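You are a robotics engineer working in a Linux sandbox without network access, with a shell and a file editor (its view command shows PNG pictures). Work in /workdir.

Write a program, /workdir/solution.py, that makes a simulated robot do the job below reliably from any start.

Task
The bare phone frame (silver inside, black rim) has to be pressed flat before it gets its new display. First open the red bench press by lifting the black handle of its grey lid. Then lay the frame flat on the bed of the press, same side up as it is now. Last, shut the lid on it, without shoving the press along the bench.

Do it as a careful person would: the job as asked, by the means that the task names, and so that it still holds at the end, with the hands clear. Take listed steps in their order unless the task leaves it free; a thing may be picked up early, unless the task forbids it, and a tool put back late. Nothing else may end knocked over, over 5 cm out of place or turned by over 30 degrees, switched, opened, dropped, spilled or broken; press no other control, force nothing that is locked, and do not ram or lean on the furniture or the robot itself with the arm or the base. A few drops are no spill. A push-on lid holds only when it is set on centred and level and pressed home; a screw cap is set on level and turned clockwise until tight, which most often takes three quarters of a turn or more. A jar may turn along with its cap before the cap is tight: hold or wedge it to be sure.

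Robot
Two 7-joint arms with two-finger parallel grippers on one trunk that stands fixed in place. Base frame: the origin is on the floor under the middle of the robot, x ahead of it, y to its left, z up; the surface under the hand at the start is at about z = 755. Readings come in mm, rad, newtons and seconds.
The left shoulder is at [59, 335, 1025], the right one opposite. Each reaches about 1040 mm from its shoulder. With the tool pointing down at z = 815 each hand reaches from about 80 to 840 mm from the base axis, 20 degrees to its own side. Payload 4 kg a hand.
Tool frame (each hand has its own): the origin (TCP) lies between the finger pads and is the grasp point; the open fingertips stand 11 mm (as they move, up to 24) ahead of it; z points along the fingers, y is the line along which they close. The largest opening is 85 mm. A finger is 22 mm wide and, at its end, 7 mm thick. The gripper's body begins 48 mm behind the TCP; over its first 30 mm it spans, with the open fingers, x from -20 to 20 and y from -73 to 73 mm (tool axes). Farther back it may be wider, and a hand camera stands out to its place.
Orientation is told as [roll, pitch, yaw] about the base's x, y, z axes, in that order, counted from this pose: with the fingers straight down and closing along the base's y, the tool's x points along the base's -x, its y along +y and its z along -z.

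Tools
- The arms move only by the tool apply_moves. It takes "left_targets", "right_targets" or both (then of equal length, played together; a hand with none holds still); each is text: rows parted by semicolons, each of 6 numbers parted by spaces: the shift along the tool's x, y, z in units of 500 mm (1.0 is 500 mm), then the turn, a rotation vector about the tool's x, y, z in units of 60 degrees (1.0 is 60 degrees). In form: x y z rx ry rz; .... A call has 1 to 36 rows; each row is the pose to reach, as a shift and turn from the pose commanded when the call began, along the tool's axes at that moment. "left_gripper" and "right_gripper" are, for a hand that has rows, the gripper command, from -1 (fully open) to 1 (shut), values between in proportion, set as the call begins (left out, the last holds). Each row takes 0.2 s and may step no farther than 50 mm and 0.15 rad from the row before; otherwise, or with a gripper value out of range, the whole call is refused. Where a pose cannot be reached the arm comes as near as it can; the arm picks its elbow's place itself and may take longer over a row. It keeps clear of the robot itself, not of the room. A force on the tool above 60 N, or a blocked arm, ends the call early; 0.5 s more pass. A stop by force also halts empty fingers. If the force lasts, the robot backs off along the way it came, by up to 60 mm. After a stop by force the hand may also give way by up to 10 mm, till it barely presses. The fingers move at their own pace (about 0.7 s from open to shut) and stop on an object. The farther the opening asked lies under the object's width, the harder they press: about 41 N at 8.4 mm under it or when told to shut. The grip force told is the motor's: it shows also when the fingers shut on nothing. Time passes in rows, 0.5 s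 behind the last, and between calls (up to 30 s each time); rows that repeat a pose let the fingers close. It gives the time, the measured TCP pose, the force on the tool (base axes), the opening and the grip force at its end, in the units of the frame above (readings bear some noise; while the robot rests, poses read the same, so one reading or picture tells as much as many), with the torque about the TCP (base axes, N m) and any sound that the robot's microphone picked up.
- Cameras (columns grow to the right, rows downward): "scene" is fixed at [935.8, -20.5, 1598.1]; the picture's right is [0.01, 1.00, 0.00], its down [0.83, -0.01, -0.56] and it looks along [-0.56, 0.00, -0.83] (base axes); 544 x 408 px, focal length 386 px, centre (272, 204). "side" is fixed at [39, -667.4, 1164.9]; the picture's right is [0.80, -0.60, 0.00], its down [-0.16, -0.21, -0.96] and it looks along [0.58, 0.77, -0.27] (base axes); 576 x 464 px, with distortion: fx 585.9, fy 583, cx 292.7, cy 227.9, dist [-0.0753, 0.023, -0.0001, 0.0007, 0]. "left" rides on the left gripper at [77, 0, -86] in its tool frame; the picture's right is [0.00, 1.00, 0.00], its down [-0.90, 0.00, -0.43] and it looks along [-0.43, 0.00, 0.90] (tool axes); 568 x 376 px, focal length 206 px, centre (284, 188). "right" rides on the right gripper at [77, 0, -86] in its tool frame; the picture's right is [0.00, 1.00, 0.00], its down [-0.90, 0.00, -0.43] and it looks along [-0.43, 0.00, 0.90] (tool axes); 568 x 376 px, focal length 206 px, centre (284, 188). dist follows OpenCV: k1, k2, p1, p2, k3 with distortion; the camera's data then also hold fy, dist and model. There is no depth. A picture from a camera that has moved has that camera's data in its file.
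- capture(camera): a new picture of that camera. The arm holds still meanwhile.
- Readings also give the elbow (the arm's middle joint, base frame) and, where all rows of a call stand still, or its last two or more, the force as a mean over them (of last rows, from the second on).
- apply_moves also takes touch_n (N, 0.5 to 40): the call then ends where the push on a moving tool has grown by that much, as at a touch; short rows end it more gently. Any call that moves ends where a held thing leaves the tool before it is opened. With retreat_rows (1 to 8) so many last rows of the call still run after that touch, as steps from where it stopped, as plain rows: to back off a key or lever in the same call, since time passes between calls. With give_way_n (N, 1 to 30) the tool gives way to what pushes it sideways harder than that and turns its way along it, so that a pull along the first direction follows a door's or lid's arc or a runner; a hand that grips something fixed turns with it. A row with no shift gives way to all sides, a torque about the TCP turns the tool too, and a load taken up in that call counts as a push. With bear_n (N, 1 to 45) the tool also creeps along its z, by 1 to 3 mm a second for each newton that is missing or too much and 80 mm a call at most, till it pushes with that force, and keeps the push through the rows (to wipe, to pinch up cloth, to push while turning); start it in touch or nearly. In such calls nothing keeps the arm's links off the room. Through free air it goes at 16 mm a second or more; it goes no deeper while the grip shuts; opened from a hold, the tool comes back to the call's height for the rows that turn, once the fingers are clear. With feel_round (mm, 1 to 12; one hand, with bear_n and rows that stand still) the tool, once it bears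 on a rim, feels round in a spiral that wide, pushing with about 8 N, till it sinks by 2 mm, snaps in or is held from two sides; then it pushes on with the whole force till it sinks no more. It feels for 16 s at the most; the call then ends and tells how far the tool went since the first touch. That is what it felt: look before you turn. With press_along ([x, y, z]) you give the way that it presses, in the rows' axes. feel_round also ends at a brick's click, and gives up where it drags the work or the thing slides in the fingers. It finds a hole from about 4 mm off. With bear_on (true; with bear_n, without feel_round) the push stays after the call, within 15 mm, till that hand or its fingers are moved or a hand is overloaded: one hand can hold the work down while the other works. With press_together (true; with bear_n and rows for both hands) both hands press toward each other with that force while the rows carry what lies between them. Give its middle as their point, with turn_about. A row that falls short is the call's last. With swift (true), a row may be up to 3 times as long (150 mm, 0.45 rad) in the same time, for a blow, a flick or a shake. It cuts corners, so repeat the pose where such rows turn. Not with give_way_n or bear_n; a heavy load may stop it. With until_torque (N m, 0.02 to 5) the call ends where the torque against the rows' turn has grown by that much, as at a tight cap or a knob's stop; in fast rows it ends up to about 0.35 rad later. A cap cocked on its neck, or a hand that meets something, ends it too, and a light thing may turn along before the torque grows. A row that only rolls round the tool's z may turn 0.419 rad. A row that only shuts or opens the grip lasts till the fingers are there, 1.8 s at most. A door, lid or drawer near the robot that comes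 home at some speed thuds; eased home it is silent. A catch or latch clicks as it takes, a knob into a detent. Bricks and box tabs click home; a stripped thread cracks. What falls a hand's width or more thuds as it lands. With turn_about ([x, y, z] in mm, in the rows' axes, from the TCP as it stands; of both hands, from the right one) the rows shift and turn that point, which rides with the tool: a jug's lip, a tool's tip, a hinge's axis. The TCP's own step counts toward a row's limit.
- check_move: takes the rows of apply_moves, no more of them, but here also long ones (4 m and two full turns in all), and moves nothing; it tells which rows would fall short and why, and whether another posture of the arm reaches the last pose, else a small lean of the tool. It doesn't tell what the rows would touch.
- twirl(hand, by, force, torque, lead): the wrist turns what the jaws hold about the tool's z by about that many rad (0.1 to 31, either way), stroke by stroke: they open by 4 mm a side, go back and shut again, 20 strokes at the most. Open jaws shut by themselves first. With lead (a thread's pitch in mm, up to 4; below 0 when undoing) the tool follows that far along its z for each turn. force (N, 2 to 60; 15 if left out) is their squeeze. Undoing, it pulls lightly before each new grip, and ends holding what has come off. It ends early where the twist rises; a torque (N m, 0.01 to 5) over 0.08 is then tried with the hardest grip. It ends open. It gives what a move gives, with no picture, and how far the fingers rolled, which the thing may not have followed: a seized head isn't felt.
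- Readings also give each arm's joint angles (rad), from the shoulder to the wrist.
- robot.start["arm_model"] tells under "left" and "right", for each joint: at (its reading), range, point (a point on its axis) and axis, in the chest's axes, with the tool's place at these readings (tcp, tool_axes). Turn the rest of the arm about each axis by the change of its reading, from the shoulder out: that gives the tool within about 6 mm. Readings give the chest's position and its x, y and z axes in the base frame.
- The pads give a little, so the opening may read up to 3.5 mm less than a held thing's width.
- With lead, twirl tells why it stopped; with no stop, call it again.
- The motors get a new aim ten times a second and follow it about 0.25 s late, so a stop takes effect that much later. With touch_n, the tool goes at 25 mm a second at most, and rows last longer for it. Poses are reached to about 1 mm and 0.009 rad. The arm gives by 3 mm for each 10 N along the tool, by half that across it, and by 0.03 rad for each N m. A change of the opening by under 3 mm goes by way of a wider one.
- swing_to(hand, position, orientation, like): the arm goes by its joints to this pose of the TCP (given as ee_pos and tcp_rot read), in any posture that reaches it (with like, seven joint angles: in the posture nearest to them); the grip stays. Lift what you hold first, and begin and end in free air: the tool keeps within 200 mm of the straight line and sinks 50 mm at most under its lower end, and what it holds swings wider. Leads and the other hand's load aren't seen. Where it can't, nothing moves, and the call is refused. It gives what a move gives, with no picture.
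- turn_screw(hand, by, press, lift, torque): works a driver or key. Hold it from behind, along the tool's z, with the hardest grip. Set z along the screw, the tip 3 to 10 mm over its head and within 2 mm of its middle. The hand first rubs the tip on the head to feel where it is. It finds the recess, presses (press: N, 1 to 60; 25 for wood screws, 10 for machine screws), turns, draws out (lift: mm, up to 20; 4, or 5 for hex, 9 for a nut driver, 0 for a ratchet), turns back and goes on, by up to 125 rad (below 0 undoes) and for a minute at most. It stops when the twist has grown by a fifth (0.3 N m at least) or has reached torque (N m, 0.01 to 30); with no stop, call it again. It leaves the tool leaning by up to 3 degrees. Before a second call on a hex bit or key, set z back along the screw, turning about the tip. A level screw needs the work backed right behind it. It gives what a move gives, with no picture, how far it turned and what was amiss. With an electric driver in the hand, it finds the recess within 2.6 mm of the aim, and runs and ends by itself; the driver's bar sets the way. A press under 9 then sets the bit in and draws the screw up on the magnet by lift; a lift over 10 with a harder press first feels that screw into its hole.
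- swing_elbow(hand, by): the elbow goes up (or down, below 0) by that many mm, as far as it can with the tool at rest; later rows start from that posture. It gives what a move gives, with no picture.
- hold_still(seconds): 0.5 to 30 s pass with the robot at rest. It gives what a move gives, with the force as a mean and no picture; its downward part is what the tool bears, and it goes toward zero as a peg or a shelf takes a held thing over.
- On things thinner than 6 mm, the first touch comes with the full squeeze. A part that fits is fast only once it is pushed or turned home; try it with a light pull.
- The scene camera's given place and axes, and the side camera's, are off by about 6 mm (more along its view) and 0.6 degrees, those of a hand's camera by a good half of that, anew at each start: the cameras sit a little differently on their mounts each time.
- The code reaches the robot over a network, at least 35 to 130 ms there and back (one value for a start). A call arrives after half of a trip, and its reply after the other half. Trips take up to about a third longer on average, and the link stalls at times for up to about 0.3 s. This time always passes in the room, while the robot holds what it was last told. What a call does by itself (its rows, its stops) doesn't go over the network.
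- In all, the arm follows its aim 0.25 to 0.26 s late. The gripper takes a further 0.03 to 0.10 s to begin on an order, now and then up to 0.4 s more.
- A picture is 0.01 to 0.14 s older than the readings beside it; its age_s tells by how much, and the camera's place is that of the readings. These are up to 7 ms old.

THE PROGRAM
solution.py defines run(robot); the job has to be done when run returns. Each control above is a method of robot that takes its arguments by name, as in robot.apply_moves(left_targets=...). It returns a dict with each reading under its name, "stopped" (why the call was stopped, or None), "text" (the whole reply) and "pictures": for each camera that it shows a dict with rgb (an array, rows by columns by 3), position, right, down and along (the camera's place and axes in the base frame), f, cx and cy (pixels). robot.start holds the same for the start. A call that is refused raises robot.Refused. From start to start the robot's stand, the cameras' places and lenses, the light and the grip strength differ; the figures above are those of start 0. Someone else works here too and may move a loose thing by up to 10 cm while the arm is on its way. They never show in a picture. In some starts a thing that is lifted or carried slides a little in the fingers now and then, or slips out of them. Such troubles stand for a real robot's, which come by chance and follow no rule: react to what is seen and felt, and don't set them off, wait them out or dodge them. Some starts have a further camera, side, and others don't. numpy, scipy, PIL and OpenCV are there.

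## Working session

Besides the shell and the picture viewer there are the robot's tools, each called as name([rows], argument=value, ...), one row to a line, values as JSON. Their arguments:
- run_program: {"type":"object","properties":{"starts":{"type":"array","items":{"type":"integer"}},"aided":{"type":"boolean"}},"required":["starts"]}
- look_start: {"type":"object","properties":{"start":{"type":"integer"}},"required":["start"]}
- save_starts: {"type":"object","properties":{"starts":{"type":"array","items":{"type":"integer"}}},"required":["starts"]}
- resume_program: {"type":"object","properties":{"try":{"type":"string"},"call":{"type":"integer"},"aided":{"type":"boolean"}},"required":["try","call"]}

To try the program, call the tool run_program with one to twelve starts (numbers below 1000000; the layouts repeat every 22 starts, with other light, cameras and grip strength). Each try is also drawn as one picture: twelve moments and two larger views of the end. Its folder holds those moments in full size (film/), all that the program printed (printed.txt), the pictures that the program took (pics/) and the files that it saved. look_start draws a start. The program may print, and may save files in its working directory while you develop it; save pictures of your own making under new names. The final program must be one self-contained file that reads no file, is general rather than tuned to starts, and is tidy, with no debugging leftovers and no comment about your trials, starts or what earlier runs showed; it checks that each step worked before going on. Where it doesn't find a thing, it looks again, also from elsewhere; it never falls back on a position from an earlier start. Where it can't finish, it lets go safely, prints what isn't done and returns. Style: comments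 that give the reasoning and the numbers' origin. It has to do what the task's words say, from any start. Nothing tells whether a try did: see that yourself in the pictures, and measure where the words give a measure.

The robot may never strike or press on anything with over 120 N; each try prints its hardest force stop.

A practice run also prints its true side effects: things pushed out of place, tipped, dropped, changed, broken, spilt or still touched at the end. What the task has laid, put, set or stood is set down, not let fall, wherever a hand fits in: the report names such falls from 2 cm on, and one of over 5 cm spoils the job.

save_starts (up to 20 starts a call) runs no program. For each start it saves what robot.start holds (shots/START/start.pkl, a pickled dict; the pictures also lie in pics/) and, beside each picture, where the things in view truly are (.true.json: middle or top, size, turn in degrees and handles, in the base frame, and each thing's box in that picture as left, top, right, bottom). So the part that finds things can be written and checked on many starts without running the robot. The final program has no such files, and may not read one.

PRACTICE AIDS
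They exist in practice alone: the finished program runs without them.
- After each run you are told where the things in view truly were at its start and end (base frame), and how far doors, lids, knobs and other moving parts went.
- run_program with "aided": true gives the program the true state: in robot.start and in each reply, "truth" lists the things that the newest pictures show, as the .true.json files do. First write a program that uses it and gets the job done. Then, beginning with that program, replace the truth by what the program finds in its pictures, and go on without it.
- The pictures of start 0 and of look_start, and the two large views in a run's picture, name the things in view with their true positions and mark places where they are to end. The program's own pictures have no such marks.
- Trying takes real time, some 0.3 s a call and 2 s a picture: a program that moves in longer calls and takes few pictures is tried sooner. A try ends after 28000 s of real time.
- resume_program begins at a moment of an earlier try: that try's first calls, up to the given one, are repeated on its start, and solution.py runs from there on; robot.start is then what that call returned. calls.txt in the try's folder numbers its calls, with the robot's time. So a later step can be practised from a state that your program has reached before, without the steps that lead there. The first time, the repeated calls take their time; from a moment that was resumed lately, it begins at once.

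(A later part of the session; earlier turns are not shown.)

run_program(starts=[2,3,4,5,6,7], aided=true)

```text
start 2: the program ran to its end; ended at 146 s after 73 calls; force stops 0; side effects: none; picture: runs/008_start2/film.png
truly, at the start (base frame, mm): press lid middle [370.0, 10.0, 790.0], turned to -4.0 degrees (shut 0.0, open 110.0); phone frame middle [695.0, 21.0, 795.0], turned 90.0 degrees; press bed top [364.0, 10.0, 774.0], turned 90.0 degrees; steel tweezers middle [523.0, 110.0, 763.0], turned 86.0 degrees; tweezer arm middle [526.0, 99.0, 763.0], turned to -0.0 degrees (shut 0.0, open 4.0); steel screw dish middle [527.0, -150.0, 768.0], turned 90.0 degrees; glue tin middle [525.0, -235.0, 769.0], turned -90.0 degrees; spray head middle [751.0, -204.0, 884.0], turned 128.0 degrees; blue glue brush middle [505.0, -18.0, 763.0], turned 92.0 degrees; bonding press middle [363.0, 10.0, 777.0], turned -90.0 degrees; spray trigger middle [765.0, -222.0, 952.0], turned to -0.0 degrees (shut 0.0, open 22.0); laptop lid middle [729.0, 68.0, 788.0], turned to -0.0 degrees (shut 0.0, open 130.0); grey laptop middle [729.0, 68.0, 771.0], turned 85.0 degrees; plain paper sheet middle [758.0, 164.0, 761.0]; tape roll middle [662.0, -205.0, 770.0], turned 90.0 degrees; small black battery middle [667.0, -150.0, 762.0], turned 82.0 degrees
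truly, at the end (base frame, mm): press lid middle [369.0, 10.0, 793.0], turned to -0.3 degrees (shut 0.0, open 110.0); phone frame middle [361.0, 12.0, 778.0], turned 91.0 degrees; press bed top [364.0, 10.0, 774.0], turned 90.0 degrees; bonding press middle [363.0, 10.0, 777.0], turned -90.0 degrees; steel tweezers middle [523.0, 110.0, 763.0], turned 86.0 degrees; tweezer arm middle [526.0, 99.0, 763.0], turned to -0.0 degrees (shut 0.0, open 4.0); blue glue brush middle [505.0, -18.0, 763.0], turned 92.0 degrees; steel screw dish middle [527.0, -150.0, 768.0], turned 90.0 degrees; glue tin middle [525.0, -235.0, 769.0], turned -90.0 degrees; spray head middle [751.0, -204.0, 884.0], turned 128.0 degrees; spray trigger middle [765.0, -222.0, 952.0], turned to -0.0 degrees (shut 0.0, open 22.0); laptop lid middle [729.0, 68.0, 788.0], turned to -0.0 degrees (shut 0.0, open 130.0); wireless charging pad middle [530.0, -550.0, 770.0], turned -90.0 degrees; grey laptop middle [729.0, 68.0, 771.0], turned 85.0 degrees; small black battery middle [667.0, -150.0, 762.0], turned 82.0 degrees; tape roll middle [662.0, -205.0, 770.0], turned 90.0 degrees
truly, parts that move: press lid turns from 0 (shut) to 110 (open) degrees: -4 at the start, -4 to 110 on the way, -0.3 at the end; tweezer arm turns from 0 (shut) to 4 (open) degrees: -0 at the start, -0 to -0 on the way, -0 at the end; spray trigger turns from 0 (shut) to 22 (open) degrees: -0 at the start, -0 to -0 on the way, -0 at the end; laptop lid turns from 0 (shut) to 130 (open) degrees: -0 at the start, -0 to -0 on the way, -0 at the end; new phone display flex cable turns from 0 (shut) to 170 (open) degrees: -0 at the start, -0 to -0 on the way, -0 at the end
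0) | ([417.0, 10.0, 792.0], -90.0, 110.0)
      fit frame [360.6  13.2 782.3] yaw 92.2 tilt 1.1 q 0.98
 119.2 move<travel<look_from<see_press<swing_lid<sh n5  [393.6  71.6 952.4] rot[-0. 20. 91.] F[ 0. -0.  0.] w85.1 g0 q[-0.1  0.4 -0.7  1.9 -0.1  0.7  1.1]  
   pic v17 left look<look_from<see_press<swing_lid<shut_lid TRUE ([361.0, 12.0, 778.0], 91.0, 0) | ([417.0, 10.0, 792.0], -90.0, 110.0)
      fit press [417.   11.5 792.1] yaw 1.1 tilt 0.0 lid 108.6 q 1.00 
      fit press [417.   11.5 792.1] yaw 1.1 tilt 0.0 lid 108.6 q 1.00 
 122.1 move<travel<swing_lid<shut_lid               n6  [491.4  13.3 937.5] rot[20. -0. 91.] F[ 0. -0.  0.] w28.9 g0 q[ 0.3  0.9 -0.5  0.9  0.2  1.6  0.8]  
 124.5 move<approach<travel<swing_lid<shut_lid      n5  [490.8  12.6 893.1] rot[20. -0. 91.] F[-1.  0. -0.] w28.9 g0 q[ 0.3  0.9 -0.5  1.   0.2  1.5  0.8]  
 126.2 move<approach<swing_lid<shut_lid             n3  [482.1  12.2 865.2] rot[19.  0. 91.] F[ 0.  0. -1.] w28.9 g0 q[ 0.3  0.9 -0.5  1.1  0.2  1.4  0.8]  
 128.2 grip<swing_lid<shut_lid                      n4  [481.9  12.2 865.4] rot[19.  0. 91.] F[-0. -3. -0.] w10.0 g20 q[ 0.3  0.9 -0.5  1.1  0.2  1.4  0.8]  
 134.0 swing_lid<shut_lid                           n26 [337.3  11.8 843.7] rot[-16.  -1.  90.] F[-4.  4. -5.] w10.0 g20 q[ 0.9  0.5 -0.2  2.   0.7  0.6 -0.1]  
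 139.0 swing_lid<shut_lid                           n27 [332.4  11.7 835.1] rot[-20.  -0.  90.] F[-0.  3.  0.] w9.8 g18 q[ 1.   0.5 -0.1  2.1  0.8  0.5 -0.2] STOP:row 22 (left hand): the force on the tool changed by as much as was asked; the  ['heard: thud']
 140.6 grip<let_go<swing_lid<shut_lid               n4  [332.4  10.1 835.4] rot[-19.  -0.  91.] F[-0. -0.  0.] w28.3 g0 q[ 1.   0.5 -0.1  2.1  0.8  0.5 -0.2]  
 141.8 move<let_go<swing_lid<shut_lid               n3  [322.1  10.2 864.3] rot[-20.  -0.  91.] F[-0. -0.  0.] w28.3 g0 q[ 1.   0.4 -0.2  2.1  0.7  0.6 -0.2]  
 144.0 move<travel<look_from<see_press<swing_lid<sh n6  [397.3  68.5 950.5] rot[ 0. 20. 91.] F[ 0.  1. -0.] w85.1 g0 q[-0.1  0.4 -0.8  1.9 -0.   0.8  1. ]  
   pic v18 left look<look_from<see_press<swing_lid<shut_lid TRUE ([361.0, 12.0, 778.0], 91.0, 0) | ([417.0, 10.0, 792.0], -90.0, -0.3)
      fit press [416.9  11.4 792.1] yaw 1.2 tilt 0.0 lid -0.9 q 0.71 
      fit press [409.5  12.7 792.1] yaw 0.3 tilt 0.0 lid 113.7 q 0.23 
 146.0 move<_run_code<_run_module_as_main           n3  [ 397.1   69.2 1031.1] rot[ 0. 20. 91.] F[ 1. -0.  0.] w85.1 g0 q[-0.2  0.3 -0.8  1.7 -0.1  1.   1. ]

start 3: the program ran to its end; ended at 206 s after 111 calls; force stops 0; side effects: phone frame tipped; phone frame was dropped, not set down; phone frame doesn't lie flat; phone frame was let fall 14 cm into its place; picture: runs/008_start3/film.png
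truly, at the start (base frame, mm): press lid middle [420.0, 10.0, 790.0], turned to -4.0 degrees (shut 0.0, open 110.0); phone frame middle [745.0, 20.0, 795.0], turned 90.0 degrees; press bed top [414.0, 10.0, 774.0], turned 90.0 degrees; glue tin middle [575.0, -235.0, 769.0], turned -90.0 degrees; steel screw dish middle [577.0, -150.0, 768.0], turned 90.0 degrees; spray head middle [801.0, -205.0, 884.0], turned 128.0 degrees; blue glue brush middle [555.0, -19.0, 763.0], turned 92.0 degrees; tape roll middle [712.0, -205.0, 770.0], turned 90.0 degrees; bonding press middle [413.0, 10.0, 777.0], turned -90.0 degrees; small black battery middle [717.0, -150.0, 762.0], turned 82.0 degrees; glass cleaner bottle middle [790.0, -190.0, 856.0], turned 128.0 degrees; steel tweezers middle [573.0, 110.0, 763.0], turned 86.0 degrees; tweezer arm middle [576.0, 99.0, 763.0], turned to -0.0 degrees (shut 0.0, open 4.0); white usb adapter middle [812.0, -240.0, 763.0], turned 90.0 degrees; yellow screen guard pack middle [847.0, -182.0, 761.0], turned 88.0 degrees; laptop lid middle [779.0, 67.0, 788.0], turned to -0.0 degrees (shut 0.0, open 130.0)
truly, at the end (base frame, mm): press lid middle [484.0, 10.0, 837.0], turned to 110.0 degrees (shut 0.0, open 110.0); phone frame middle [542.0, 5.0, 766.0], turned 67.0 degrees; press bed top [414.0, 10.0, 774.0], turned 90.0 degrees; steel tweezers middle [573.0, 110.0, 763.0], turned 86.0 degrees; tweezer arm middle [576.0, 99.0, 763.0], turned to -0.0 degrees (shut 0.0, open 4.0); blue glue brush middle [555.0, -19.0, 763.0], turned 92.0 degrees; bonding press middle [413.0, 10.0, 777.0], turned -90.0 degrees; laptop lid middle [779.0, 67.0, 788.0], turned to -0.0 degrees (shut 0.0, open 130.0); steel screw dish middle [577.0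, -150.0, 768.0], turned 90.0 degrees; grey laptop middle [779.0, 67.0, 771.0], turned 85.0 degrees; plain paper sheet middle [808.0, 163.0, 761.0]; small black battery middle [717.0, -150.0, 762.0], turned 82.0 degrees; ruled sheet middle [824.0, 156.0, 760.0]; glue tin middle [575.0, -235.0, 769.0], turned -90.0 degrees; spray head middle [801.0, -205.0, 884.0], turned 128.0 degrees; tape roll middle [712.0, -205.0, 770.0], turned 90.0 degrees
truly, parts that move: press lid turns from 0 (shut) to 110 (open) degrees: -4 at the start, -4 to 110 on the way, 110 at the end; tweezer arm turns from 0 (shut) to 4 (open) degrees: -0 at the start, -0 to -0 on the way, -0 at the end; laptop lid turns from 0 (shut) to 130 (open) degrees: -0 at the start, -0 to -0 on the way, -0 at the end
[544.9  85.7 937.5] rot[ 0. 35. 90.] F[-1. -1. -0.] w85.3 g0 q[-0.3  0.7 -0.7  1.6 -0.2  0.8  1.4]  
 185.6 move<approach<travel<look_from<find_frame<la n8  [543.3  86.9 898. ] rot[ 0. 35. 90.] F[0. 0. 2.] w85.3 g0 q[-0.3  0.8 -0.7  1.6 -0.2  0.7  1.5] STOP:row 6 (left hand): the force on the tool changed by as much as was asked; the c 
!!! TROUBLE the hand met something in its way
 188.2 move<travel<look_from<guesses<find_frame<lay n6  [ 537.7  180.1 1085.9] rot[-0. 25. 90.] F[-0.  1.  0.] w85.3 g0 q[-0.4  0.5 -0.7  1.3 -0.1  1.3  1.3]  
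   pic v36 left look<look_from<guesses<find_frame<lay_frame TRUE ([542.0, 5.0, 766.0], 67.0, 171) | ([467.0, 10.0, 792.0], -90.0, 110.0)
   pic v37 scene guesses<find_frame<lay_frame TRUE ([542.0, 5.0, 766.0], 67.0, 171) | ([467.0, 10.0, 792.0], -90.0, 110.0)
      sweep 2 frame [544.   12.  760.8] 65
 192.7 move<travel<look_from<find_frame<lay_frame   n6  [544.5  86.4 936.3] rot[ 0. 35. 90.] F[-0. -0. -1.] w85.3 g0 q[-0.3  0.7 -0.7  1.6 -0.2  0.8  1.4]  
 195.4 move<approach<travel<look_from<find_frame<la n7  [544.5  86.7 897.7] rot[ 0. 35. 90.] F[-1.  0.  1.] w85.3 g1 q[-0.3  0.8 -0.7  1.6 -0.2  0.7  1.5] STOP:row 6 (left hand): the force on the tool changed by as much as was asked; the c 
!!! TROUBLE the hand met something in its way
 198.1 move<travel<look_from<guesses<find_frame<lay n6  [ 540.3  177.8 1085.5] rot[ 0. 25. 90.] F[ 0. -0.  0.] w85.3 g0 q[-0.4  0.5 -0.7  1.3 -0.1  1.4  1.3]  
   pic v38 left look<look_from<guesses<find_frame<lay_frame TRUE ([542.0, 5.0, 766.0], 67.0, 171) | ([467.0, 10.0, 792.0], -90.0, 110.0)
   pic v39 scene guesses<find_frame<lay_frame TRUE ([542.0, 5.0, 766.0], 67.0, 171) | ([467.0, 10.0, 792.0], -90.0, 110.0)
      sweep 2 frame [536.    0.  760.8] -110
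 201.6 move<travel<look_from<find_frame<lay_frame   n6  [536.5  75.4 936.8] rot[ 0. 35. 90.] F[-0.  0. -0.] w85.3 g0 q[-0.3  0.7 -0.7  1.6 -0.2  0.8  1.4]  
 204.6 move<approach<travel<look_from<find_frame<la n7  [535.   73.5 889.3] rot[ 1. 35. 90.] F[-2.  1.  2.] w85.3 g0 q[-0.3  0.8 -0.7  1.7 -0.2  0.7  1.4] STOP:row 6 (left hand): the force on the tool changed by as much as was asked; the c 
!!! TROUBLE the hand met something in its way
!!! TROUBLE the hand met something in its way
Not done: lay the frame on the bed, shut the lid on the frame (the hand met something in its way).
 205.8 move<_run_code<_run_module_as_main           n3  [535.1  74.1 970.8] rot[-0. 35. 90.] F[1. 0. 0.] w85.3 g0 q[-0.3  0.7 -0.8  1.6 -0.2  0.9  1.4]

start 4: the program ran to its end; ended at 154 s after 79 calls; force stops 0; side effects: none; picture: runs/008_start4/film.png
truly, at the start (base frame, mm): press lid middle [370.0, -40.0, 790.0], turned to -4.0 degrees (shut 0.0, open 110.0); phone frame middle [695.0, -29.0, 795.0], turned 90.0 degrees; press bed top [364.0, -40.0, 774.0], turned 90.0 degrees; glue tin middle [525.0, -285.0, 769.0], turned -90.0 degrees; steel screw dish middle [527.0, -200.0, 768.0], turned 90.0 degrees; spray head middle [751.0, -254.0, 884.0], turned 128.0 degrees; steel tweezers middle [523.0, 60.0, 763.0], turned 86.0 degrees; tweezer arm middle [526.0, 49.0, 763.0], turned to -0.0 degrees (shut 0.0, open 4.0); spray trigger middle [765.0, -272.0, 952.0], turned to -0.0 degrees (shut 0.0, open 22.0); tape roll middle [662.0, -255.0, 770.0], turned 90.0 degrees; bonding press middle [363.0, -40.0, 777.0], turned -90.0 degrees; glass cleaner bottle middle [740.0, -240.0, 856.0], turned 128.0 degrees; blue glue brush middle [505.0, -68.0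, 763.0], turned 92.0 degrees; small black battery middle [667.0, -200.0, 762.0], turned 82.0 degrees; wireless charging pad middle [530.0, -600.0, 770.0], turned -90.0 degrees; laptop lid middle [729.0, 18.0, 788.0], turned to -0.0 degrees (shut 0.0, open 130.0)
truly, at the end (base frame, mm): press lid middle [369.0, -40.0, 793.0], turned to -0.3 degrees (shut 0.0, open 110.0); phone frame middle [365.0, -42.0, 778.0], turned 90.0 degrees; press bed top [364.0, -40.0, 774.0], turned 90.0 degrees; bonding press middle [363.0, -40.0, 777.0], turned -90.0 degrees; steel tweezers middle [523.0, 60.0, 763.0], turned 86.0 degrees; tweezer arm middle [526.0, 49.0, 763.0], turned to -0.0 degrees (shut 0.0, open 4.0); blue glue brush middle [505.0, -68.0, 763.0], turned 92.0 degrees; glue tin middle [525.0, -285.0, 769.0], turned -90.0 degrees; steel screw dish middle [527.0, -200.0, 768.0], turned 90.0 degrees; spray head middle [751.0, -254.0, 884.0], turned 128.0 degrees; spray trigger middle [765.0, -272.0, 952.0], turned to -0.0 degrees (shut 0.0, open 22.0); laptop lid middle [729.0, 18.0, 788.0], turned to -0.0 degrees (shut 0.0, open 130.0); grey laptop middle [729.0, 18.0, 771.0], turned 85.0 degrees; tape roll middle [662.0, -255.0, 770.0], turned 90.0 degrees; small black battery middle [667.0, -200.0, 762.0], turned 82.0 degrees; wireless charging pad middle [530.0, -600.0, 770.0], turned -90.0 degrees
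truly, parts that move: press lid turns from 0 (shut) to 110 (open) degrees: -4 at the start, -4 to 110 on the way, -0.3 at the end; tweezer arm turns from 0 (shut) to 4 (open) degrees: -0 at the start, -0 to -0 on the way, -0 at the end; spray trigger turns from 0 (shut) to 22 (open) degrees: -0 at the start, -0 to -0 on the way, -0 at the end; laptop lid turns from 0 (shut) to 130 (open) degrees: -0 at the start, -0 to -0 on the way, -0 at the end
, 90.0, 0) | ([417.0, -40.0, 792.0], -90.0, 110.0)
      fit frame [365.2 -40.5 781.4] yaw 90.0 tilt 0.6 q 0.98
 126.7 move<travel<look_from<see_press<swing_lid<sh n5  [397.7  18.8 950.6] rot[ 0. 20. 90.] F[-1. -0.  1.] w85.0 g0 q[ 0.2  0.4 -0.5  1.8 -0.2  0.8  1.1]  
   pic v20 left look<look_from<see_press<swing_lid<shut_lid TRUE ([365.0, -42.0, 778.0], 90.0, 0) | ([417.0, -40.0, 792.0], -90.0, 110.0)
      fit press [417.8 -38.9 791.5] yaw -0.1 tilt 0.0 lid 108.5 q 1.00 
      fit press [417.8 -38.9 791.5] yaw -0.1 tilt 0.0 lid 108.5 q 1.00 
 129.7 move<travel<swing_lid<shut_lid               n5  [493.8 -39.4 936.4] rot[19. -0. 90.] F[-0. -1. -0.] w27.8 g0 q[ 0.5  1.  -0.3  0.8  0.   1.7  0.9]  
 132.0 move<approach<travel<swing_lid<shut_lid      n5  [490.6 -39.  893.1] rot[19. -0. 90.] F[ 0.  0. -1.] w27.8 g0 q[ 0.5  1.  -0.3  0.9  0.   1.6  0.9]  
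 133.8 move<approach<swing_lid<shut_lid             n3  [481.5 -40.1 865.2] rot[19. -0. 90.] F[-0.  1.  0.] w27.8 g0 q[ 0.5  1.  -0.3  0.9  0.1  1.5  0.9]  
 135.3 grip<swing_lid<shut_lid                      n4  [481.9 -40.  865.4] rot[19.  1. 90.] F[ 0.  1. -1.] w9.5 g18 q[ 0.5  1.  -0.3  0.9  0.   1.5  0.9]  
 141.1 swing_lid<shut_lid                           n26 [338.1 -39.4 844.8] rot[-16.   0.  89.] F[-4. -2. -5.] w9.5 g18 q[ 1.1  0.5 -0.   1.9  0.5  0.6  0.1]  
 147.1 swing_lid<shut_lid                           n27 [332.5 -39.5 834.8] rot[-20.   0.  90.] F[-1. -0.  1.] w9.5 g18 q[ 1.2  0.6  0.1  2.   0.6  0.5 -0. ] STOP:row 27 (left hand): the force on the tool changed by as much as was asked; the  
 148.7 grip<let_go<swing_lid<shut_lid               n4  [332.5 -39.5 834.8] rot[-20.   0.  90.] F[ 1. -0. -0.] w28.3 g0 q[ 1.2  0.6  0.1  2.   0.6  0.5 -0. ]  
 150.0 move<let_go<swing_lid<shut_lid               n4  [321.6 -38.9 862.5] rot[-20.   1.  90.] F[-0. -0.  0.] w28.3 g0 q[ 1.2  0.5  0.   2.   0.5  0.6 -0. ]  
 152.1 move<travel<look_from<see_press<swing_lid<sh n6  [398.6  19.3 952.6] rot[-0. 19. 90.] F[ 0. -1. -1.] w85.1 g0 q[ 0.1  0.4 -0.6  1.8 -0.1  0.8  1. ]  
   pic v21 left look<look_from<see_press<swing_lid<shut_lid TRUE ([365.0, -42.0, 778.0], 90.0, 0) | ([417.0, -40.0, 792.0], -90.0, -0.3)
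      fit press [417.7 -39.2 791.5] yaw -0.0 tilt 0.0 lid -1.1 q 0.75 
      fit press [411.4 -38.  791.5] yaw -0.2 tilt 0.0 lid 114.5 q 0.31 
 153.9 move<_run_code<_run_module_as_main           n2  [ 395.8   17.  1031.7] rot[-0. 19. 90.] F[-0. -0. -1.] w85.1 g0 q[ 0.1  0.3 -0.6  1.7 -0.1  1.   1. ]

start 5: the program ran to its end; ended at 151 s after 73 calls; force stops 0; side effects: none; picture: runs/008_start5/film.png
truly, at the start (base frame, mm): press lid middle [370.0, 10.0, 790.0], turned to -4.0 degrees (shut 0.0, open 110.0); phone frame middle [695.0, 21.0, 795.0], turned 90.0 degrees; press bed top [364.0, 10.0, 774.0], turned 90.0 degrees; steel tweezers middle [523.0, 110.0, 763.0], turned 86.0 degrees; tweezer arm middle [526.0, 99.0, 763.0], turned to -0.0 degrees (shut 0.0, open 4.0); glue tin middle [525.0, -235.0, 769.0], turned -90.0 degrees; spray head middle [751.0, -204.0, 884.0], turned 128.0 degrees; steel screw dish middle [527.0, -150.0, 768.0], turned 90.0 degrees; bonding press middle [363.0, 10.0, 777.0], turned -90.0 degrees; blue glue brush middle [505.0, -18.0, 763.0], turned 92.0 degrees; spray trigger middle [765.0, -222.0, 952.0], turned to -0.0 degrees (shut 0.0, open 22.0); laptop lid middle [729.0, 68.0, 788.0], turned to -0.0 degrees (shut 0.0, open 130.0); plain paper sheet middle [758.0, 164.0, 761.0]; grey laptop middle [729.0, 68.0, 771.0], turned 85.0 degrees; ruled sheet middle [774.0, 157.0, 760.0]; tape roll middle [662.0, -205.0, 770.0], turned 90.0 degrees
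truly, at the end (base frame, mm): press lid middle [369.0, 10.0, 793.0], turned to -0.3 degrees (shut 0.0, open 110.0); phone frame middle [365.0, 11.0, 778.0], turned 89.0 degrees; press bed top [364.0, 10.0, 774.0], turned 90.0 degrees; bonding press middle [363.0, 10.0, 777.0], turned -90.0 degrees; steel tweezers middle [523.0, 110.0, 763.0], turned 86.0 degrees; tweezer arm middle [526.0, 99.0, 763.0], turned to -0.0 degrees (shut 0.0, open 4.0); blue glue brush middle [505.0, -18.0, 763.0], turned 92.0 degrees; glue tin middle [525.0, -235.0, 769.0], turned -90.0 degrees; steel screw dish middle [527.0, -150.0, 768.0], turned 90.0 degrees; spray head middle [751.0, -204.0, 884.0], turned 128.0 degrees; spray trigger middle [765.0, -222.0, 952.0], turned to -0.0 degrees (shut 0.0, open 22.0); wireless charging pad middle [530.0, -550.0, 770.0], turned -90.0 degrees; laptop lid middle [729.0, 68.0, 788.0], turned to -0.0 degrees (shut 0.0, open 130.0); grey laptop middle [729.0, 68.0, 771.0], turned 85.0 degrees; tape roll middle [662.0, -205.0, 770.0], turned 90.0 degrees; small black battery middle [667.0, -150.0, 762.0], turned 82.0 degrees
truly, parts that move: press lid turns from 0 (shut) to 110 (open) degrees: -4 at the start, -4 to 110 on the way, -0.3 at the end; tweezer arm turns from 0 (shut) to 4 (open) degrees: -0 at the start, -0 to -0 on the way, -0 at the end; spray trigger turns from 0 (shut) to 22 (open) degrees: -0 at the start, -0 to -0 on the way, -0 at the end; laptop lid turns from 0 (shut) to 130 (open) degrees: -0 at the start, -0 to -0 on the way, -0 at the end; new phone display flex cable turns from 0 (shut) to 170 (open) degrees: -0 at the start, -0 to -0 on the way, -0 at the end
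me TRUE ([365.0, 11.0, 778.0], 89.0, 0) | ([417.0, 10.0, 792.0], -90.0, 110.0)
      fit frame [365.5  12.5 784.2] yaw 89.1 tilt 1.5 q 0.82
 122.1 move<travel<look_from<see_press<swing_lid<sh n5  [401.8  69.7 951. ] rot[-0. 20. 89.] F[-1. -0. -0.] w85.0 g0 q[ 0.1  0.3 -0.4  1.9 -0.3  0.8  1.3]  
   pic v17 left look<look_from<see_press<swing_lid<shut_lid TRUE ([365.0, 11.0, 778.0], 89.0, 0) | ([417.0, 10.0, 792.0], -90.0, 110.0)
      fit press [418.6  10.4 792.6] yaw 0.4 tilt 0.0 lid 108.3 q 0.95 
      fit press [418.6  10.4 792.6] yaw 0.4 tilt 0.0 lid 108.3 q 0.95 
 125.8 move<travel<swing_lid<shut_lid               n5  [493.3  12.4 937.4] rot[19.  0. 90.] F[0. 0. 0.] w28.0 g0 q[ 0.4  0.9 -0.2  0.9 -0.   1.6  1. ]  
 128.9 move<approach<travel<swing_lid<shut_lid      n5  [492.6   8.2 893.3] rot[19.  0. 90.] F[-1.  0. -0.] w28.0 g0 q[ 0.4  0.9 -0.2  1.  -0.   1.5  1. ]  
 130.7 move<approach<swing_lid<shut_lid             n3  [482.3  11.2 867.9] rot[19.  0. 90.] F[ 0. -0.  0.] w28.0 g0 q[ 0.4  0.9 -0.2  1.1 -0.   1.4  1. ]  
 132.4 grip<swing_lid<shut_lid                      n4  [482.8  11.4 868.5] rot[19.  0. 90.] F[ 3. -0.  0.] w10.2 g8 q[ 0.4  0.9 -0.2  1.1 -0.   1.4  1. ]  
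 138.3 swing_lid<shut_lid                           n26 [337.5  10.4 850.1] rot[-16.  -0.  90.] F[-1.  3. -6.] w10.2 g7 q[1.  0.5 0.  2.  0.5 0.5 0.2]  
 143.1 swing_lid<shut_lid                           n27 [331.   10.4 839.5] rot[-19.   0.  90.] F[-1.  0. -7.] w9.7 g7 q[1.1 0.5 0.1 2.1 0.5 0.5 0. ] STOP:row 21 (left hand): the force on the tool changed by as much as was asked; the  ['heard: thud']
 144.7 grip<let_go<swing_lid<shut_lid               n4  [332.2  10.9 839.2] rot[-19.   0.  90.] F[0. 0. 1.] w27.6 g0 q[1.2 0.5 0.1 2.1 0.5 0.5 0. ]  
 146.1 move<let_go<swing_lid<shut_lid               n4  [323.8  10.  867.3] rot[-19.   0.  90.] F[-0.  0. -1.] w27.6 g0 q[1.1 0.4 0.1 2.1 0.5 0.6 0.1]  
 148.3 move<travel<look_from<see_press<swing_lid<sh n6  [397.6  69.4 954.4] rot[-0. 20. 91.] F[-0. -0. -0.] w85.2 g0 q[ 0.1  0.3 -0.4  1.9 -0.3  0.8  1.2]  
   pic v18 left look<look_from<see_press<swing_lid<shut_lid TRUE ([365.0, 11.0, 778.0], 89.0, 0) | ([417.0, 10.0, 792.0], -90.0, -0.3)
      fit press [418.2  10.7 792.6] yaw 0.7 tilt 0.0 lid -1.8 q 0.73 
      fit press [414.6  14.7 792.6] yaw 3.4 tilt 0.0 lid 110.1 q 0.18 
 150.5 move<_run_code<_run_module_as_main           n3  [ 397.7   69.5 1034.2] rot[-0. 20. 90.] F[-0.  0.  0.] w85.2 g0 q[ 0.1  0.2 -0.4  1.7 -0.3  1.   1.2]

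start 6: the program ran to its end; ended at 250 s after 147 calls; force stops 0; side effects: phone frame was dropped, not set down; phone frame was let fall 12 cm into its place; picture: runs/008_start6/film.png
truly, at the start (base frame, mm): press lid middle [420.0, 10.0, 790.0], turned to -4.0 degrees (shut 0.0, open 110.0); phone frame middle [745.0, 21.0, 795.0], turned 90.0 degrees; press bed top [414.0, 10.0, 774.0], turned 90.0 degrees; steel screw dish middle [577.0, -150.0, 768.0], turned 90.0 degrees; glue tin middle [575.0, -235.0, 769.0], turned -90.0 degrees; spray head middle [801.0, -204.0, 884.0], turned 128.0 degrees; blue glue brush middle [555.0, -18.0, 763.0], turned 92.0 degrees; spray trigger middle [815.0, -222.0, 952.0], turned to -0.0 degrees (shut 0.0, open 22.0); tape roll middle [712.0, -205.0, 770.0], turned 90.0 degrees; bonding press middle [413.0, 10.0, 777.0], turned -90.0 degrees; small black battery middle [717.0, -150.0, 762.0], turned 82.0 degrees; glass cleaner bottle middle [790.0, -190.0, 856.0], turned 128.0 degrees; steel tweezers middle [573.0, 110.0, 763.0], turned 86.0 degrees; tweezer arm middle [576.0, 99.0, 763.0], turned to -0.0 degrees (shut 0.0, open 4.0); white usb adapter middle [812.0, -240.0, 763.0], turned 90.0 degrees; yellow screen guard pack middle [847.0, -182.0, 761.0], turned 88.0 degrees
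truly, at the end (base frame, mm): press lid middle [484.0, 10.0, 837.0], turned to 110.0 degrees (shut 0.0, open 110.0); phone frame middle [594.0, 11.0, 767.0], turned 96.0 degrees; press bed top [414.0, 10.0, 774.0], turned 90.0 degrees; blue glue brush middle [556.0, -18.0, 763.0], turned 93.0 degrees; tweezer arm middle [576.0, 99.0, 763.0], turned to -0.0 degrees (shut 0.0, open 4.0); steel tweezers middle [573.0, 110.0, 763.0], turned 86.0 degrees; steel screw dish middle [577.0, -150.0, 768.0], turned 90.0 degrees; bonding press middle [413.0, 10.0, 777.0], turned -90.0 degrees; laptop lid middle [779.0, 68.0, 788.0], turned to -0.0 degrees (shut 0.0, open 130.0); grey laptop middle [779.0, 68.0, 771.0], turned 85.0 degrees; small black battery middle [717.0, -150.0, 762.0], turned 82.0 degrees; tape roll middle [712.0, -205.0, 770.0], turned 90.0 degrees; glue tin middle [575.0, -235.0, 769.0], turned -90.0 degrees; glass cleaner bottle middle [790.0, -190.0, 856.0], turned 128.0 degrees; spray head middle [801.0, -204.0, 884.0], turned 128.0 degrees; plain paper sheet middle [808.0, 164.0, 761.0]
truly, parts that move: press lid turns from 0 (shut) to 110 (open) degrees: -4 at the start, -4 to 110 on the way, 110 at the end; spray trigger turns from 0 (shut) to 22 (open) degrees: -0 at the start, -0 to -0 on the way, -0 at the end; tweezer arm turns from 0 (shut) to 4 (open) degrees: -0 at the start, -0 to -0 on the way, -0 at the end; laptop lid turns from 0 (shut) to 130 (open) degrees: -0 at the start, -0 to -0 on the way, -0 at the end; new phone display flex cable turns from 0 (shut) to 170 (open) degrees: -0 at the start, -0 to -0 on the way, -0 at the end
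.   0.9 -0.6  1.4 -0.1  0.7  1.2]  
   pic v36 left look<pick_up<lay_frame TRUE ([594.0, 11.0, 767.0], 96.0, 3) | ([467.0, 10.0, 792.0], -90.0, 110.0)
      fit frame [594.1  10.1 770.1] yaw 96.1 tilt 2.2 q 0.79
      sweep 1 frame [594.4  -0.7 771.4] -85
      fit frame [594.1  10.2 770.1] yaw 96.1 tilt 2.2 q 0.79
 234.4 move<travel<pick_up<lay_frame                n2  [593.8   7.7 842.2] rot[ 1. 33. 97.] F[-1. -1. -1.] w80.2 g0 q[-0.   0.9 -0.6  1.5 -0.1  0.6  1.2]  
 235.7 move<approach<travel<pick_up<lay_frame       n5  [594.9   8.1 839.9] rot[ 2. 33. 97.] F[-0. -0.  1.] w80.2 g0 q[-0.   0.9 -0.6  1.5 -0.1  0.6  1.2] STOP:row 2 (left hand): the force on the tool changed by as much as was asked; the c 
!!! TROUBLE the hand met something in its way
 238.1 move<travel<look_from<find_frame<lay_frame   n5  [593.8  85.8 934.9] rot[-0. 35. 90.] F[ 1. -1.  0.] w85.5 g0 q[-0.3  0.8 -0.7  1.4 -0.1  0.9  1.4]  
 241.7 move<approach<travel<look_from<find_frame<la n6  [594.2  84.2 878.4] rot[-0. 35. 90.] F[ 0. -0.  0.] w85.5 g0 q[-0.3  0.9 -0.7  1.5 -0.1  0.8  1.4]  
   pic v37 left look<look_from<find_frame<lay_frame TRUE ([594.0, 11.0, 767.0], 96.0, 3) | ([467.0, 10.0, 792.0], -90.0, 110.0)
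      fit frame [594.3  11.4 771.6] yaw 95.9 tilt 3.8 q 0.93
 243.8 move<travel<pick_up<lay_frame                n3  [594.8  10.1 879.8] rot[ 2. 32. 97.] F[ 1. -1.  0.] w80.4 g0 q[-0.   0.9 -0.6  1.4 -0.1  0.7  1.2]  
 245.9 move<approach<travel<pick_up<lay_frame       n4  [594.1   9.2 841. ] rot[ 2. 32. 97.] F[-1. -0.  1.] w80.4 g0 q[-0.   0.9 -0.6  1.4 -0.1  0.7  1.2]  
   pic v38 left look<pick_up<lay_frame TRUE ([594.0, 11.0, 767.0], 96.0, 3) | ([467.0, 10.0, 792.0], -90.0, 110.0)
      fit frame [594.3  10.1 770.3] yaw 96.1 tilt 2.4 q 1.00
 248.1 move<travel<pick_up<lay_frame                n2  [594.9   7.4 840.9] rot[ 1. 33. 96.] F[ 1.  1. -1.] w80.4 g0 q[-0.   0.9 -0.6  1.5 -0.1  0.6  1.2]  
 249.2 move<approach<travel<pick_up<lay_frame       n5  [595.1   7.1 839.9] rot[ 2. 33. 97.] F[-0. -1. -0.] w80.4 g0 q[-0.   0.9 -0.6  1.4 -0.1  0.6  1.2] STOP:row 2 (left hand): the force on the tool changed by as much as was asked; the c 
!!! TROUBLE the hand met something in its way
!!! TROUBLE the hand met something in its way
Not done: lay the frame on the bed, shut the lid on the frame (the hand met something in its way).
 250.4 move<_run_code<_run_module_as_main           n3  [594.6   8.5 919.5] rot[ 2. 33. 97.] F[-0. -0. -0.] w80.4 g0 q[-0.1  0.8 -0.6  1.4 -0.1  0.8  1.2]

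start 7: the program ran to its end; ended at 279 s after 147 calls; force stops 0; side effects: phone frame was dropped, not set down; phone frame was let fall 14 cm into its place; picture: runs/008_start7/film.png
truly, at the start (base frame, mm): press lid middle [370.0, -40.0, 790.0], turned to -4.0 degrees (shut 0.0, open 110.0); phone frame middle [695.0, -29.0, 795.0], turned 90.0 degrees; press bed top [364.0, -40.0, 774.0], turned 90.0 degrees; spray head middle [751.0, -254.0, 884.0], turned 128.0 degrees; glue tin middle [525.0, -285.0, 769.0], turned -90.0 degrees; spray trigger middle [765.0, -272.0, 952.0], turned to -0.0 degrees (shut 0.0, open 22.0); steel tweezers middle [523.0, 60.0, 763.0], turned 86.0 degrees; tweezer arm middle [526.0, 49.0, 763.0], turned to -0.0 degrees (shut 0.0, open 4.0); steel screw dish middle [527.0, -200.0, 768.0], turned 90.0 degrees; tape roll middle [662.0, -255.0, 770.0], turned 90.0 degrees; glass cleaner bottle middle [740.0, -240.0, 856.0], turned 128.0 degrees; small black battery middle [667.0, -200.0, 762.0], turned 82.0 degrees; wireless charging pad middle [530.0, -600.0, 770.0], turned -90.0 degrees; white usb adapter middle [762.0, -290.0, 763.0], turned 90.0 degrees; blue glue brush middle [505.0, -68.0, 763.0], turned 92.0 degrees; laptop lid middle [729.0, 18.0, 788.0], turned to -0.0 degrees (shut 0.0, open 130.0)
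truly, at the end (base frame, mm): press lid middle [434.0, -40.0, 837.0], turned to 110.0 degrees (shut 0.0, open 110.0); phone frame middle [555.0, -37.0, 763.0], turned 83.0 degrees; press bed top [364.0, -40.0, 774.0], turned 90.0 degrees; blue glue brush middle [505.0, -68.0, 763.0], turned 92.0 degrees; tweezer arm middle [525.0, 49.0, 763.0], turned to -0.0 degrees (shut 0.0, open 4.0); steel tweezers middle [522.0, 60.0, 763.0], turned 84.0 degrees; steel screw dish middle [527.0, -200.0, 768.0], turned 90.0 degrees; laptop lid middle [729.0, 18.0, 788.0], turned to -0.0 degrees (shut 0.0, open 130.0); grey laptop middle [729.0, 18.0, 771.0], turned 85.0 degrees; bonding press middle [363.0, -40.0, 777.0], turned -90.0 degrees; small black battery middle [667.0, -200.0, 762.0], turned 82.0 degrees; tape roll middle [662.0, -255.0, 770.0], turned 90.0 degrees; glue tin middle [525.0, -285.0, 769.0], turned -90.0 degrees; glass cleaner bottle middle [740.0, -240.0, 856.0], turned 128.0 degrees; plain paper sheet middle [758.0, 114.0, 761.0]; spray head middle [751.0, -254.0, 884.0], turned 128.0 degrees
truly, parts that move: press lid turns from 0 (shut) to 110 (open) degrees: -4 at the start, -4 to 110 on the way, 110 at the end; spray trigger turns from 0 (shut) to 22 (open) degrees: -0 at the start, -0 to -0 on the way, -0 at the end; tweezer arm turns from 0 (shut) to 4 (open) degrees: -0 at the start, -0 to -0 on the way, -0 at the end; laptop lid turns from 0 (shut) to 130 (open) degrees: -0 at the start, -0 to -0 on the way, -0 at the end
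e<approach<travel<pick_up<lay_frame       n4  [552.9 -39.4 837.7] rot[ 1. 34. 84.] F[0. 0. 0.] w80.4 g0 q[ 0.1  0.9 -0.6  1.4 -0.2  0.7  1.4]  
   pic v36 left look<pick_up<lay_frame TRUE ([555.0, -37.0, 763.0], 83.0, 0) | ([417.0, -40.0, 792.0], -90.0, 110.0)
      fit frame [554.4 -38.  766.7] yaw 83.3 tilt 0.6 q 0.83
 260.0 move<travel<pick_up<lay_frame                n2  [554.7 -41.1 838.6] rot[ 0. 35. 84.] F[-1.  0. -0.] w80.4 g0 q[ 0.   0.9 -0.6  1.4 -0.2  0.7  1.4]  
 262.4 move<approach<travel<pick_up<lay_frame       n5  [554.3 -40.2 808.6] rot[ 0. 35. 84.] F[0. 1. 2.] w80.4 g0 q[ 0.   1.  -0.6  1.4 -0.2  0.6  1.5] STOP:row 5 (left hand): the force on the tool changed by as much as was asked; the c 
!!! TROUBLE the hand met something in its way
 264.4 move<travel<look_from<find_frame<lay_frame   n6  [555.8  38.1 936. ] rot[ 1. 35. 91.] F[1. 0. 1.] w85.1 g0 q[-0.2  0.7 -0.6  1.5 -0.2  0.8  1.4]  
 267.6 move<approach<travel<look_from<find_frame<la n7  [554.8  36.3 872.6] rot[-0. 35. 90.] F[-0.  0.  0.] w85.1 g0 q[-0.1  0.8 -0.6  1.6 -0.2  0.7  1.4]  
   pic v37 left look<look_from<find_frame<lay_frame TRUE ([555.0, -37.0, 763.0], 83.0, 0) | ([417.0, -40.0, 792.0], -90.0, 110.0)
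      fit frame [554.3 -37.2 766.9] yaw 83.2 tilt 0.6 q 1.00
 270.6 move<travel<pick_up<lay_frame                n3  [555.1 -37.9 872.8] rot[ 0. 34. 83.] F[-0. -1.  0.] w80.4 g0 q[ 0.   0.9 -0.6  1.4 -0.2  0.8  1.4]  
 273.4 move<approach<travel<pick_up<lay_frame       n4  [553.  -39.9 838.5] rot[ 0. 34. 83.] F[1. 0. 1.] w80.4 g0 q[ 0.   0.9 -0.6  1.4 -0.2  0.7  1.4]  
   pic v38 left look<pick_up<lay_frame TRUE ([555.0, -37.0, 763.0], 83.0, 0) | ([417.0, -40.0, 792.0], -90.0, 110.0)
      fit frame [554.4 -38.  767.2] yaw 83.3 tilt 0.5 q 1.00
 275.3 move<travel<pick_up<lay_frame                n2  [554.1 -39.5 837.9] rot[-1. 35. 83.] F[-1. -1.  0.] w80.4 g0 q[ 0.   0.9 -0.6  1.4 -0.2  0.7  1.4]  
 277.8 move<approach<travel<pick_up<lay_frame       n5  [554.5 -40.  807.4] rot[-1. 35. 83.] F[-1. -0.  2.] w80.4 g0 q[ 0.   1.  -0.6  1.5 -0.2  0.6  1.5] STOP:row 5 (left hand): the force on the tool changed by as much as was asked; the c 
!!! TROUBLE the hand met something in its way
!!! TROUBLE the hand met something in its way
Not done: lay the frame on the bed, shut the lid on the frame (the hand met something in its way).
 279.0 move<_run_code<_run_module_as_main           n3  [554.9 -38.9 886.6] rot[-1. 35. 83.] F[ 0. -1. -1.] w80.4 g0 q[ 0.   0.9 -0.6  1.4 -0.2  0.8  1.4]
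```

```bash
cd /workdir; for s in 3 6 7; do echo == $s; grep -n -m1 -B14 -A3 "TROUBLE" runs/008_start$s/printed.txt | cut -c1-270; done; tail -n +1 runs/008_start3/calls.txt | sed -n 40,52p | cut -c1-250
```

```text
== 3
43-   pic v10 left look<pick_up<lay_frame TRUE ([745.0, 20.0, 795.0], 90.0, 0) | ([467.0, 10.0, 792.0], None, 110.0)
44-      fit frame [742.5  19.6 797. ] yaw 90.2 tilt 1.0 q 1.00
45-  66.9 move<travel<pick_up<lay_frame                n2  [742.2  19.  870.3] rot[ 1. 35. 91.] F[-0. -1.  0.] w80.4 g0 q[ 0.1  1.2 -0.5  0.6 -0.2  1.3  1.4]  
46-  69.5 move<approach<travel<pick_up<lay_frame       n5  [741.6  17.3 822.9] rot[ 1. 35. 91.] F[ 0.  0. -0.] w80.4 g0 q[ 0.1  1.3 -0.5  0.6 -0.2  1.2  1.4]  
47-   pic v11 left look<pick_up<lay_frame TRUE ([745.0, 20.0, 795.0], 90.0, 0) | ([467.0, 10.0, 792.0], None, 110.0)
48-      fit frame [744.7  20.  797.2] yaw 90.3 tilt 1.0 q 0.96
49-  71.3 move<approach<pick_up<lay_frame              n1  [745.8  19.1 818.3] rot[ 1. 35. 91.] F[ 0. -0.  0.] w80.4 g0 q[ 0.1  1.3 -0.5  0.6 -0.2  1.2  1.4]  
50-  73.5 move<pick_up<lay_frame                       n8  [746.2  18.6 809.1] rot[ 1. 35. 91.] F[0. 0. 1.] w80.4 g1 q[ 0.1  1.3 -0.5  0.6 -0.2  1.2  1.4] STOP:row 8 (left hand): the force on the tool changed by as much as was asked; the c 
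51-  74.4 move<pick_up<lay_frame                       n1  [745.1  21.2 812.7] rot[ 1. 35. 91.] F[0. 0. 0.] w80.4 g0 q[ 0.1  1.3 -0.5  0.6 -0.2  1.2  1.4]  
52-  76.1 grip<pick_up<lay_frame                       n4  [745.   21.  812.8] rot[ 1. 35. 91.] F[-0. -0.  2.] w70.4 g31 q[ 0.1  1.3 -0.5  0.6 -0.2  1.2  1.4]  
53-  77.1 move<carry<bring_to_bed<lay_frame            n2  [745.   20.9 827.6] rot[ 1. 35. 91.] F[-0.  0. -0.] w70.4 g30 q[ 0.1  1.3 -0.5  0.6 -0.2  1.2  1.4]  
54-   pic v12 left look<carry<bring_to_bed<lay_frame TRUE ([745.0, 20.0, 810.0], 90.0, 0) | ([467.0, 10.0, 792.0], None, 110.0)
55-      fit frame [744.4  19.8 811.7] yaw 90.3 tilt 0.7 q 0.96
56-  81.2 move<carry<bring_to_bed<lay_frame            n18 [527.5  15.5 927. ] rot[ 1. 35. 91.] F[ 0. -2. -0.] w0.0 g23 q[-0.1  0.7 -0.6  1.6 -0.3  0.7  1.4] STOP:row 13 (left hand): the held thing left the tool; the commanded pose is now the 
57:!!! TROUBLE the frame slipped out or met something
58-  82.1 move<let_go                                  n1  [530.4  17.  942.3] rot[ 1. 35. 91.] F[ 0.  0. -0.] w0.0 g24 q[-0.1  0.7 -0.6  1.6 -0.3  0.8  1.4]  
59-  84.5 move<travel<look_from<find_frame<lay_frame   n4  [ 526.8   88.2 1016.9] rot[ 0. 35. 90.] F[-1. -0. -0.] w85.3 g0 q[-0.3  0.6 -0.7  1.5 -0.3  1.   1.4]  
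60-   pic v13 left look<look_from<find_frame<lay_frame TRUE ([542.0, 5.0, 766.0], 67.0, 171) | ([467.0, 10.0, 792.0], -90.0, 110.0)
== 6
43-   pic v10 left look<pick_up<lay_frame TRUE ([745.0, 21.0, 795.0], 90.0, 0) | ([467.0, 10.0, 792.0], None, 110.0)
44-      fit frame [744.8  20.4 799.5] yaw 90.4 tilt 0.7 q 0.96
45-  61.3 move<travel<pick_up<lay_frame                n2  [745.   18.5 871.1] rot[ 0. 35. 90.] F[ 0. -0.  0.] w80.4 g0 q[ 0.1  1.2 -0.5  0.6 -0.2  1.2  1.4]  
46-  63.7 move<approach<travel<pick_up<lay_frame       n5  [744.6  18.8 825.5] rot[ 1. 36. 91.] F[-0.  0.  0.] w80.4 g0 q[ 0.1  1.3 -0.5  0.6 -0.2  1.2  1.4]  
47-   pic v11 left look<pick_up<lay_frame TRUE ([745.0, 21.0, 795.0], 90.0, 0) | ([467.0, 10.0, 792.0], None, 110.0)
48-      fit frame [744.8  20.3 798.2] yaw 90.3 tilt 0.2 q 1.00
49-  65.3 move<approach<pick_up<lay_frame              n1  [744.8  18.4 820.4] rot[ 0. 35. 91.] F[-0. -1.  0.] w80.4 g0 q[ 0.1  1.3 -0.5  0.6 -0.2  1.1  1.4]  
50-  67.7 move<pick_up<lay_frame                       n9  [745.6  20.  808.9] rot[ 0. 35. 90.] F[-0.  0.  0.] w80.4 g0 q[ 0.1  1.3 -0.5  0.6 -0.1  1.1  1.4] STOP:row 9 (left hand): the force on the tool changed by as much as was asked; the c 
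51-  68.5 move<pick_up<lay_frame                       n1  [745.5  21.5 813.4] rot[ 0. 35. 91.] F[ 0. -0. -0.] w80.4 g0 q[ 0.1  1.3 -0.5  0.6 -0.1  1.2  1.4]  
52-  70.0 grip<pick_up<lay_frame                       n4  [744.5  21.7 812.2] rot[ 1. 35. 90.] F[ 1. -0.  0.] w70.3 g41 q[ 0.1  1.3 -0.5  0.6 -0.1  1.2  1.4]  
53-  71.0 move<carry<bring_to_bed<lay_frame            n2  [744.5  21.6 826.9] rot[ 1. 35. 90.] F[ 0. -0.  0.] w70.3 g40 q[ 0.1  1.3 -0.5  0.6 -0.1  1.2  1.4]  
54-   pic v12 left look<carry<bring_to_bed<lay_frame TRUE ([744.0, 20.0, 810.0], 90.0, 0) | ([467.0, 10.0, 792.0], None, 110.0)
55-      fit frame [744.6  19.6 812.6] yaw 90.3 tilt 0.7 q 1.00
56-  74.8 move<carry<bring_to_bed<lay_frame            n18 [563.1  16.1 922.8] rot[-0. 35. 90.] F[ 1. -2.  0.] w0.0 g13 q[-0.1  0.8 -0.6  1.5 -0.2  0.8  1.4] STOP:row 12 (left hand): the held thing left the tool; the commanded pose is now the ['heard: thud']
57:!!! TROUBLE the frame slipped out or met something
58-  75.5 move<let_go                                  n1  [563.9  18.6 937.4] rot[-0. 34. 90.] F[ 0.  0. -0.] w0.0 g33 q[-0.1  0.7 -0.6  1.5 -0.2  0.8  1.4]  
59-  77.9 move<travel<look_from<find_frame<lay_frame   n4  [ 563.6   87.7 1016.1] rot[ 0. 35. 90.] F[-0.  0. -0.] w85.3 g0 q[-0.2  0.6 -0.6  1.4 -0.3  1.1  1.4]  
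60-   pic v13 left look<look_from<find_frame<lay_frame TRUE ([594.0, 11.0, 767.0], 96.0, 3) | ([467.0, 10.0, 792.0], -90.0, 110.0)
== 7
43-   pic v10 left look<pick_up<lay_frame TRUE ([695.0, -29.0, 795.0], 90.0, 0) | ([417.0, -40.0, 792.0], None, 110.0)
44-      fit frame [694.6 -30.1 798.8] yaw 90.0 tilt 1.4 q 0.96
45-  65.7 move<travel<pick_up<lay_frame                n2  [695.  -32.2 869.7] rot[ 1. 36. 90.] F[ 0. -0.  0.] w80.5 g0 q[ 0.1  1.1 -0.5  0.8 -0.2  1.1  1.3]  
46-  68.1 move<approach<travel<pick_up<lay_frame       n5  [695.1 -31.5 824.4] rot[ 2. 36. 91.] F[-0. -0.  1.] w80.5 g0 q[ 0.1  1.2 -0.5  0.9 -0.2  1.   1.4]  
47-   pic v11 left look<pick_up<lay_frame TRUE ([695.0, -29.0, 795.0], 90.0, 0) | ([417.0, -40.0, 792.0], None, 110.0)
48-      fit frame [694.4 -30.2 797.6] yaw 90.1 tilt 0.8 q 1.00
49-  69.9 move<approach<pick_up<lay_frame              n1  [694.2 -31.  818.5] rot[ 1. 35. 91.] F[-0.  0.  1.] w80.5 g0 q[ 0.1  1.2 -0.5  0.9 -0.1  1.   1.4]  
50-  72.2 move<pick_up<lay_frame                       n8  [695.2 -31.7 809.3] rot[ 1. 35. 91.] F[0. 0. 2.] w80.5 g0 q[ 0.1  1.2 -0.5  0.9 -0.1  1.   1.4] STOP:row 8 (left hand): the force on the tool changed by as much as was asked; the c 
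51-  73.1 move<pick_up<lay_frame                       n1  [694.6 -28.9 813. ] rot[ 1. 35. 91.] F[-0.  1. -0.] w80.5 g0 q[ 0.1  1.2 -0.5  0.9 -0.1  1.   1.4]  
52-  74.7 grip<pick_up<lay_frame                       n4  [694.8 -29.  813.3] rot[ 1. 35. 90.] F[-2.  0.  2.] w70.2 g37 q[ 0.1  1.2 -0.5  0.9 -0.1  1.   1.4]  
53-  75.7 move<carry<bring_to_bed<lay_frame            n2  [694.3 -29.8 827.5] rot[ 1. 35. 90.] F[0. 0. 0.] w70.2 g38 q[ 0.1  1.2 -0.5  0.9 -0.1  1.   1.4]  
54-   pic v12 left look<carry<bring_to_bed<lay_frame TRUE ([694.0, -30.0, 809.0], 90.0, 0) | ([417.0, -40.0, 792.0], None, 110.0)
55-      fit frame [693.4 -31.1 811.5] yaw 90.0 tilt 0.4 q 1.00
56-  79.1 move<carry<bring_to_bed<lay_frame            n18 [572.5 -32.6 927.9] rot[ 1. 35. 90.] F[-1. -2.  1.] w0.1 g23 q[ 0.   0.8 -0.6  1.4 -0.2  0.8  1.3] STOP:row 10 (left hand): the held thing left the tool; the commanded pose is now the ['heard: thud']
57:!!! TROUBLE the frame slipped out or met something
58-  80.0 move<let_go                                  n1  [574.4 -32.6 942.5] rot[ 0. 35. 90.] F[ 1. -1.  0.] w0.1 g30 q[ 0.   0.8 -0.6  1.3 -0.2  0.9  1.3]  
59-  82.8 move<travel<look_from<find_frame<lay_frame   n4  [ 571.8   39.  1017.7] rot[ 0. 35. 90.] F[-0. -1. -0.] w85.5 g0 q[-0.1  0.7 -0.6  1.3 -0.2  1.   1.3]  
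60-   pic v13 left look<look_from<find_frame<lay_frame TRUE ([555.0, -37.0, 763.0], 83.0, 0) | ([417.0, -40.0, 792.0], -90.0, 110.0)
40 77.1 s apply_moves
41 77.2 s capture
42 81.2 s apply_moves
43 82.1 s apply_moves
44 84.5 s apply_moves
45 84.6 s capture
46 88.9 s apply_moves
47 89.0 s capture
48 89.2 s capture
49 92.7 s apply_moves
50 95.8 s apply_moves
51 98.0 s apply_moves
52 98.1 s capture
```

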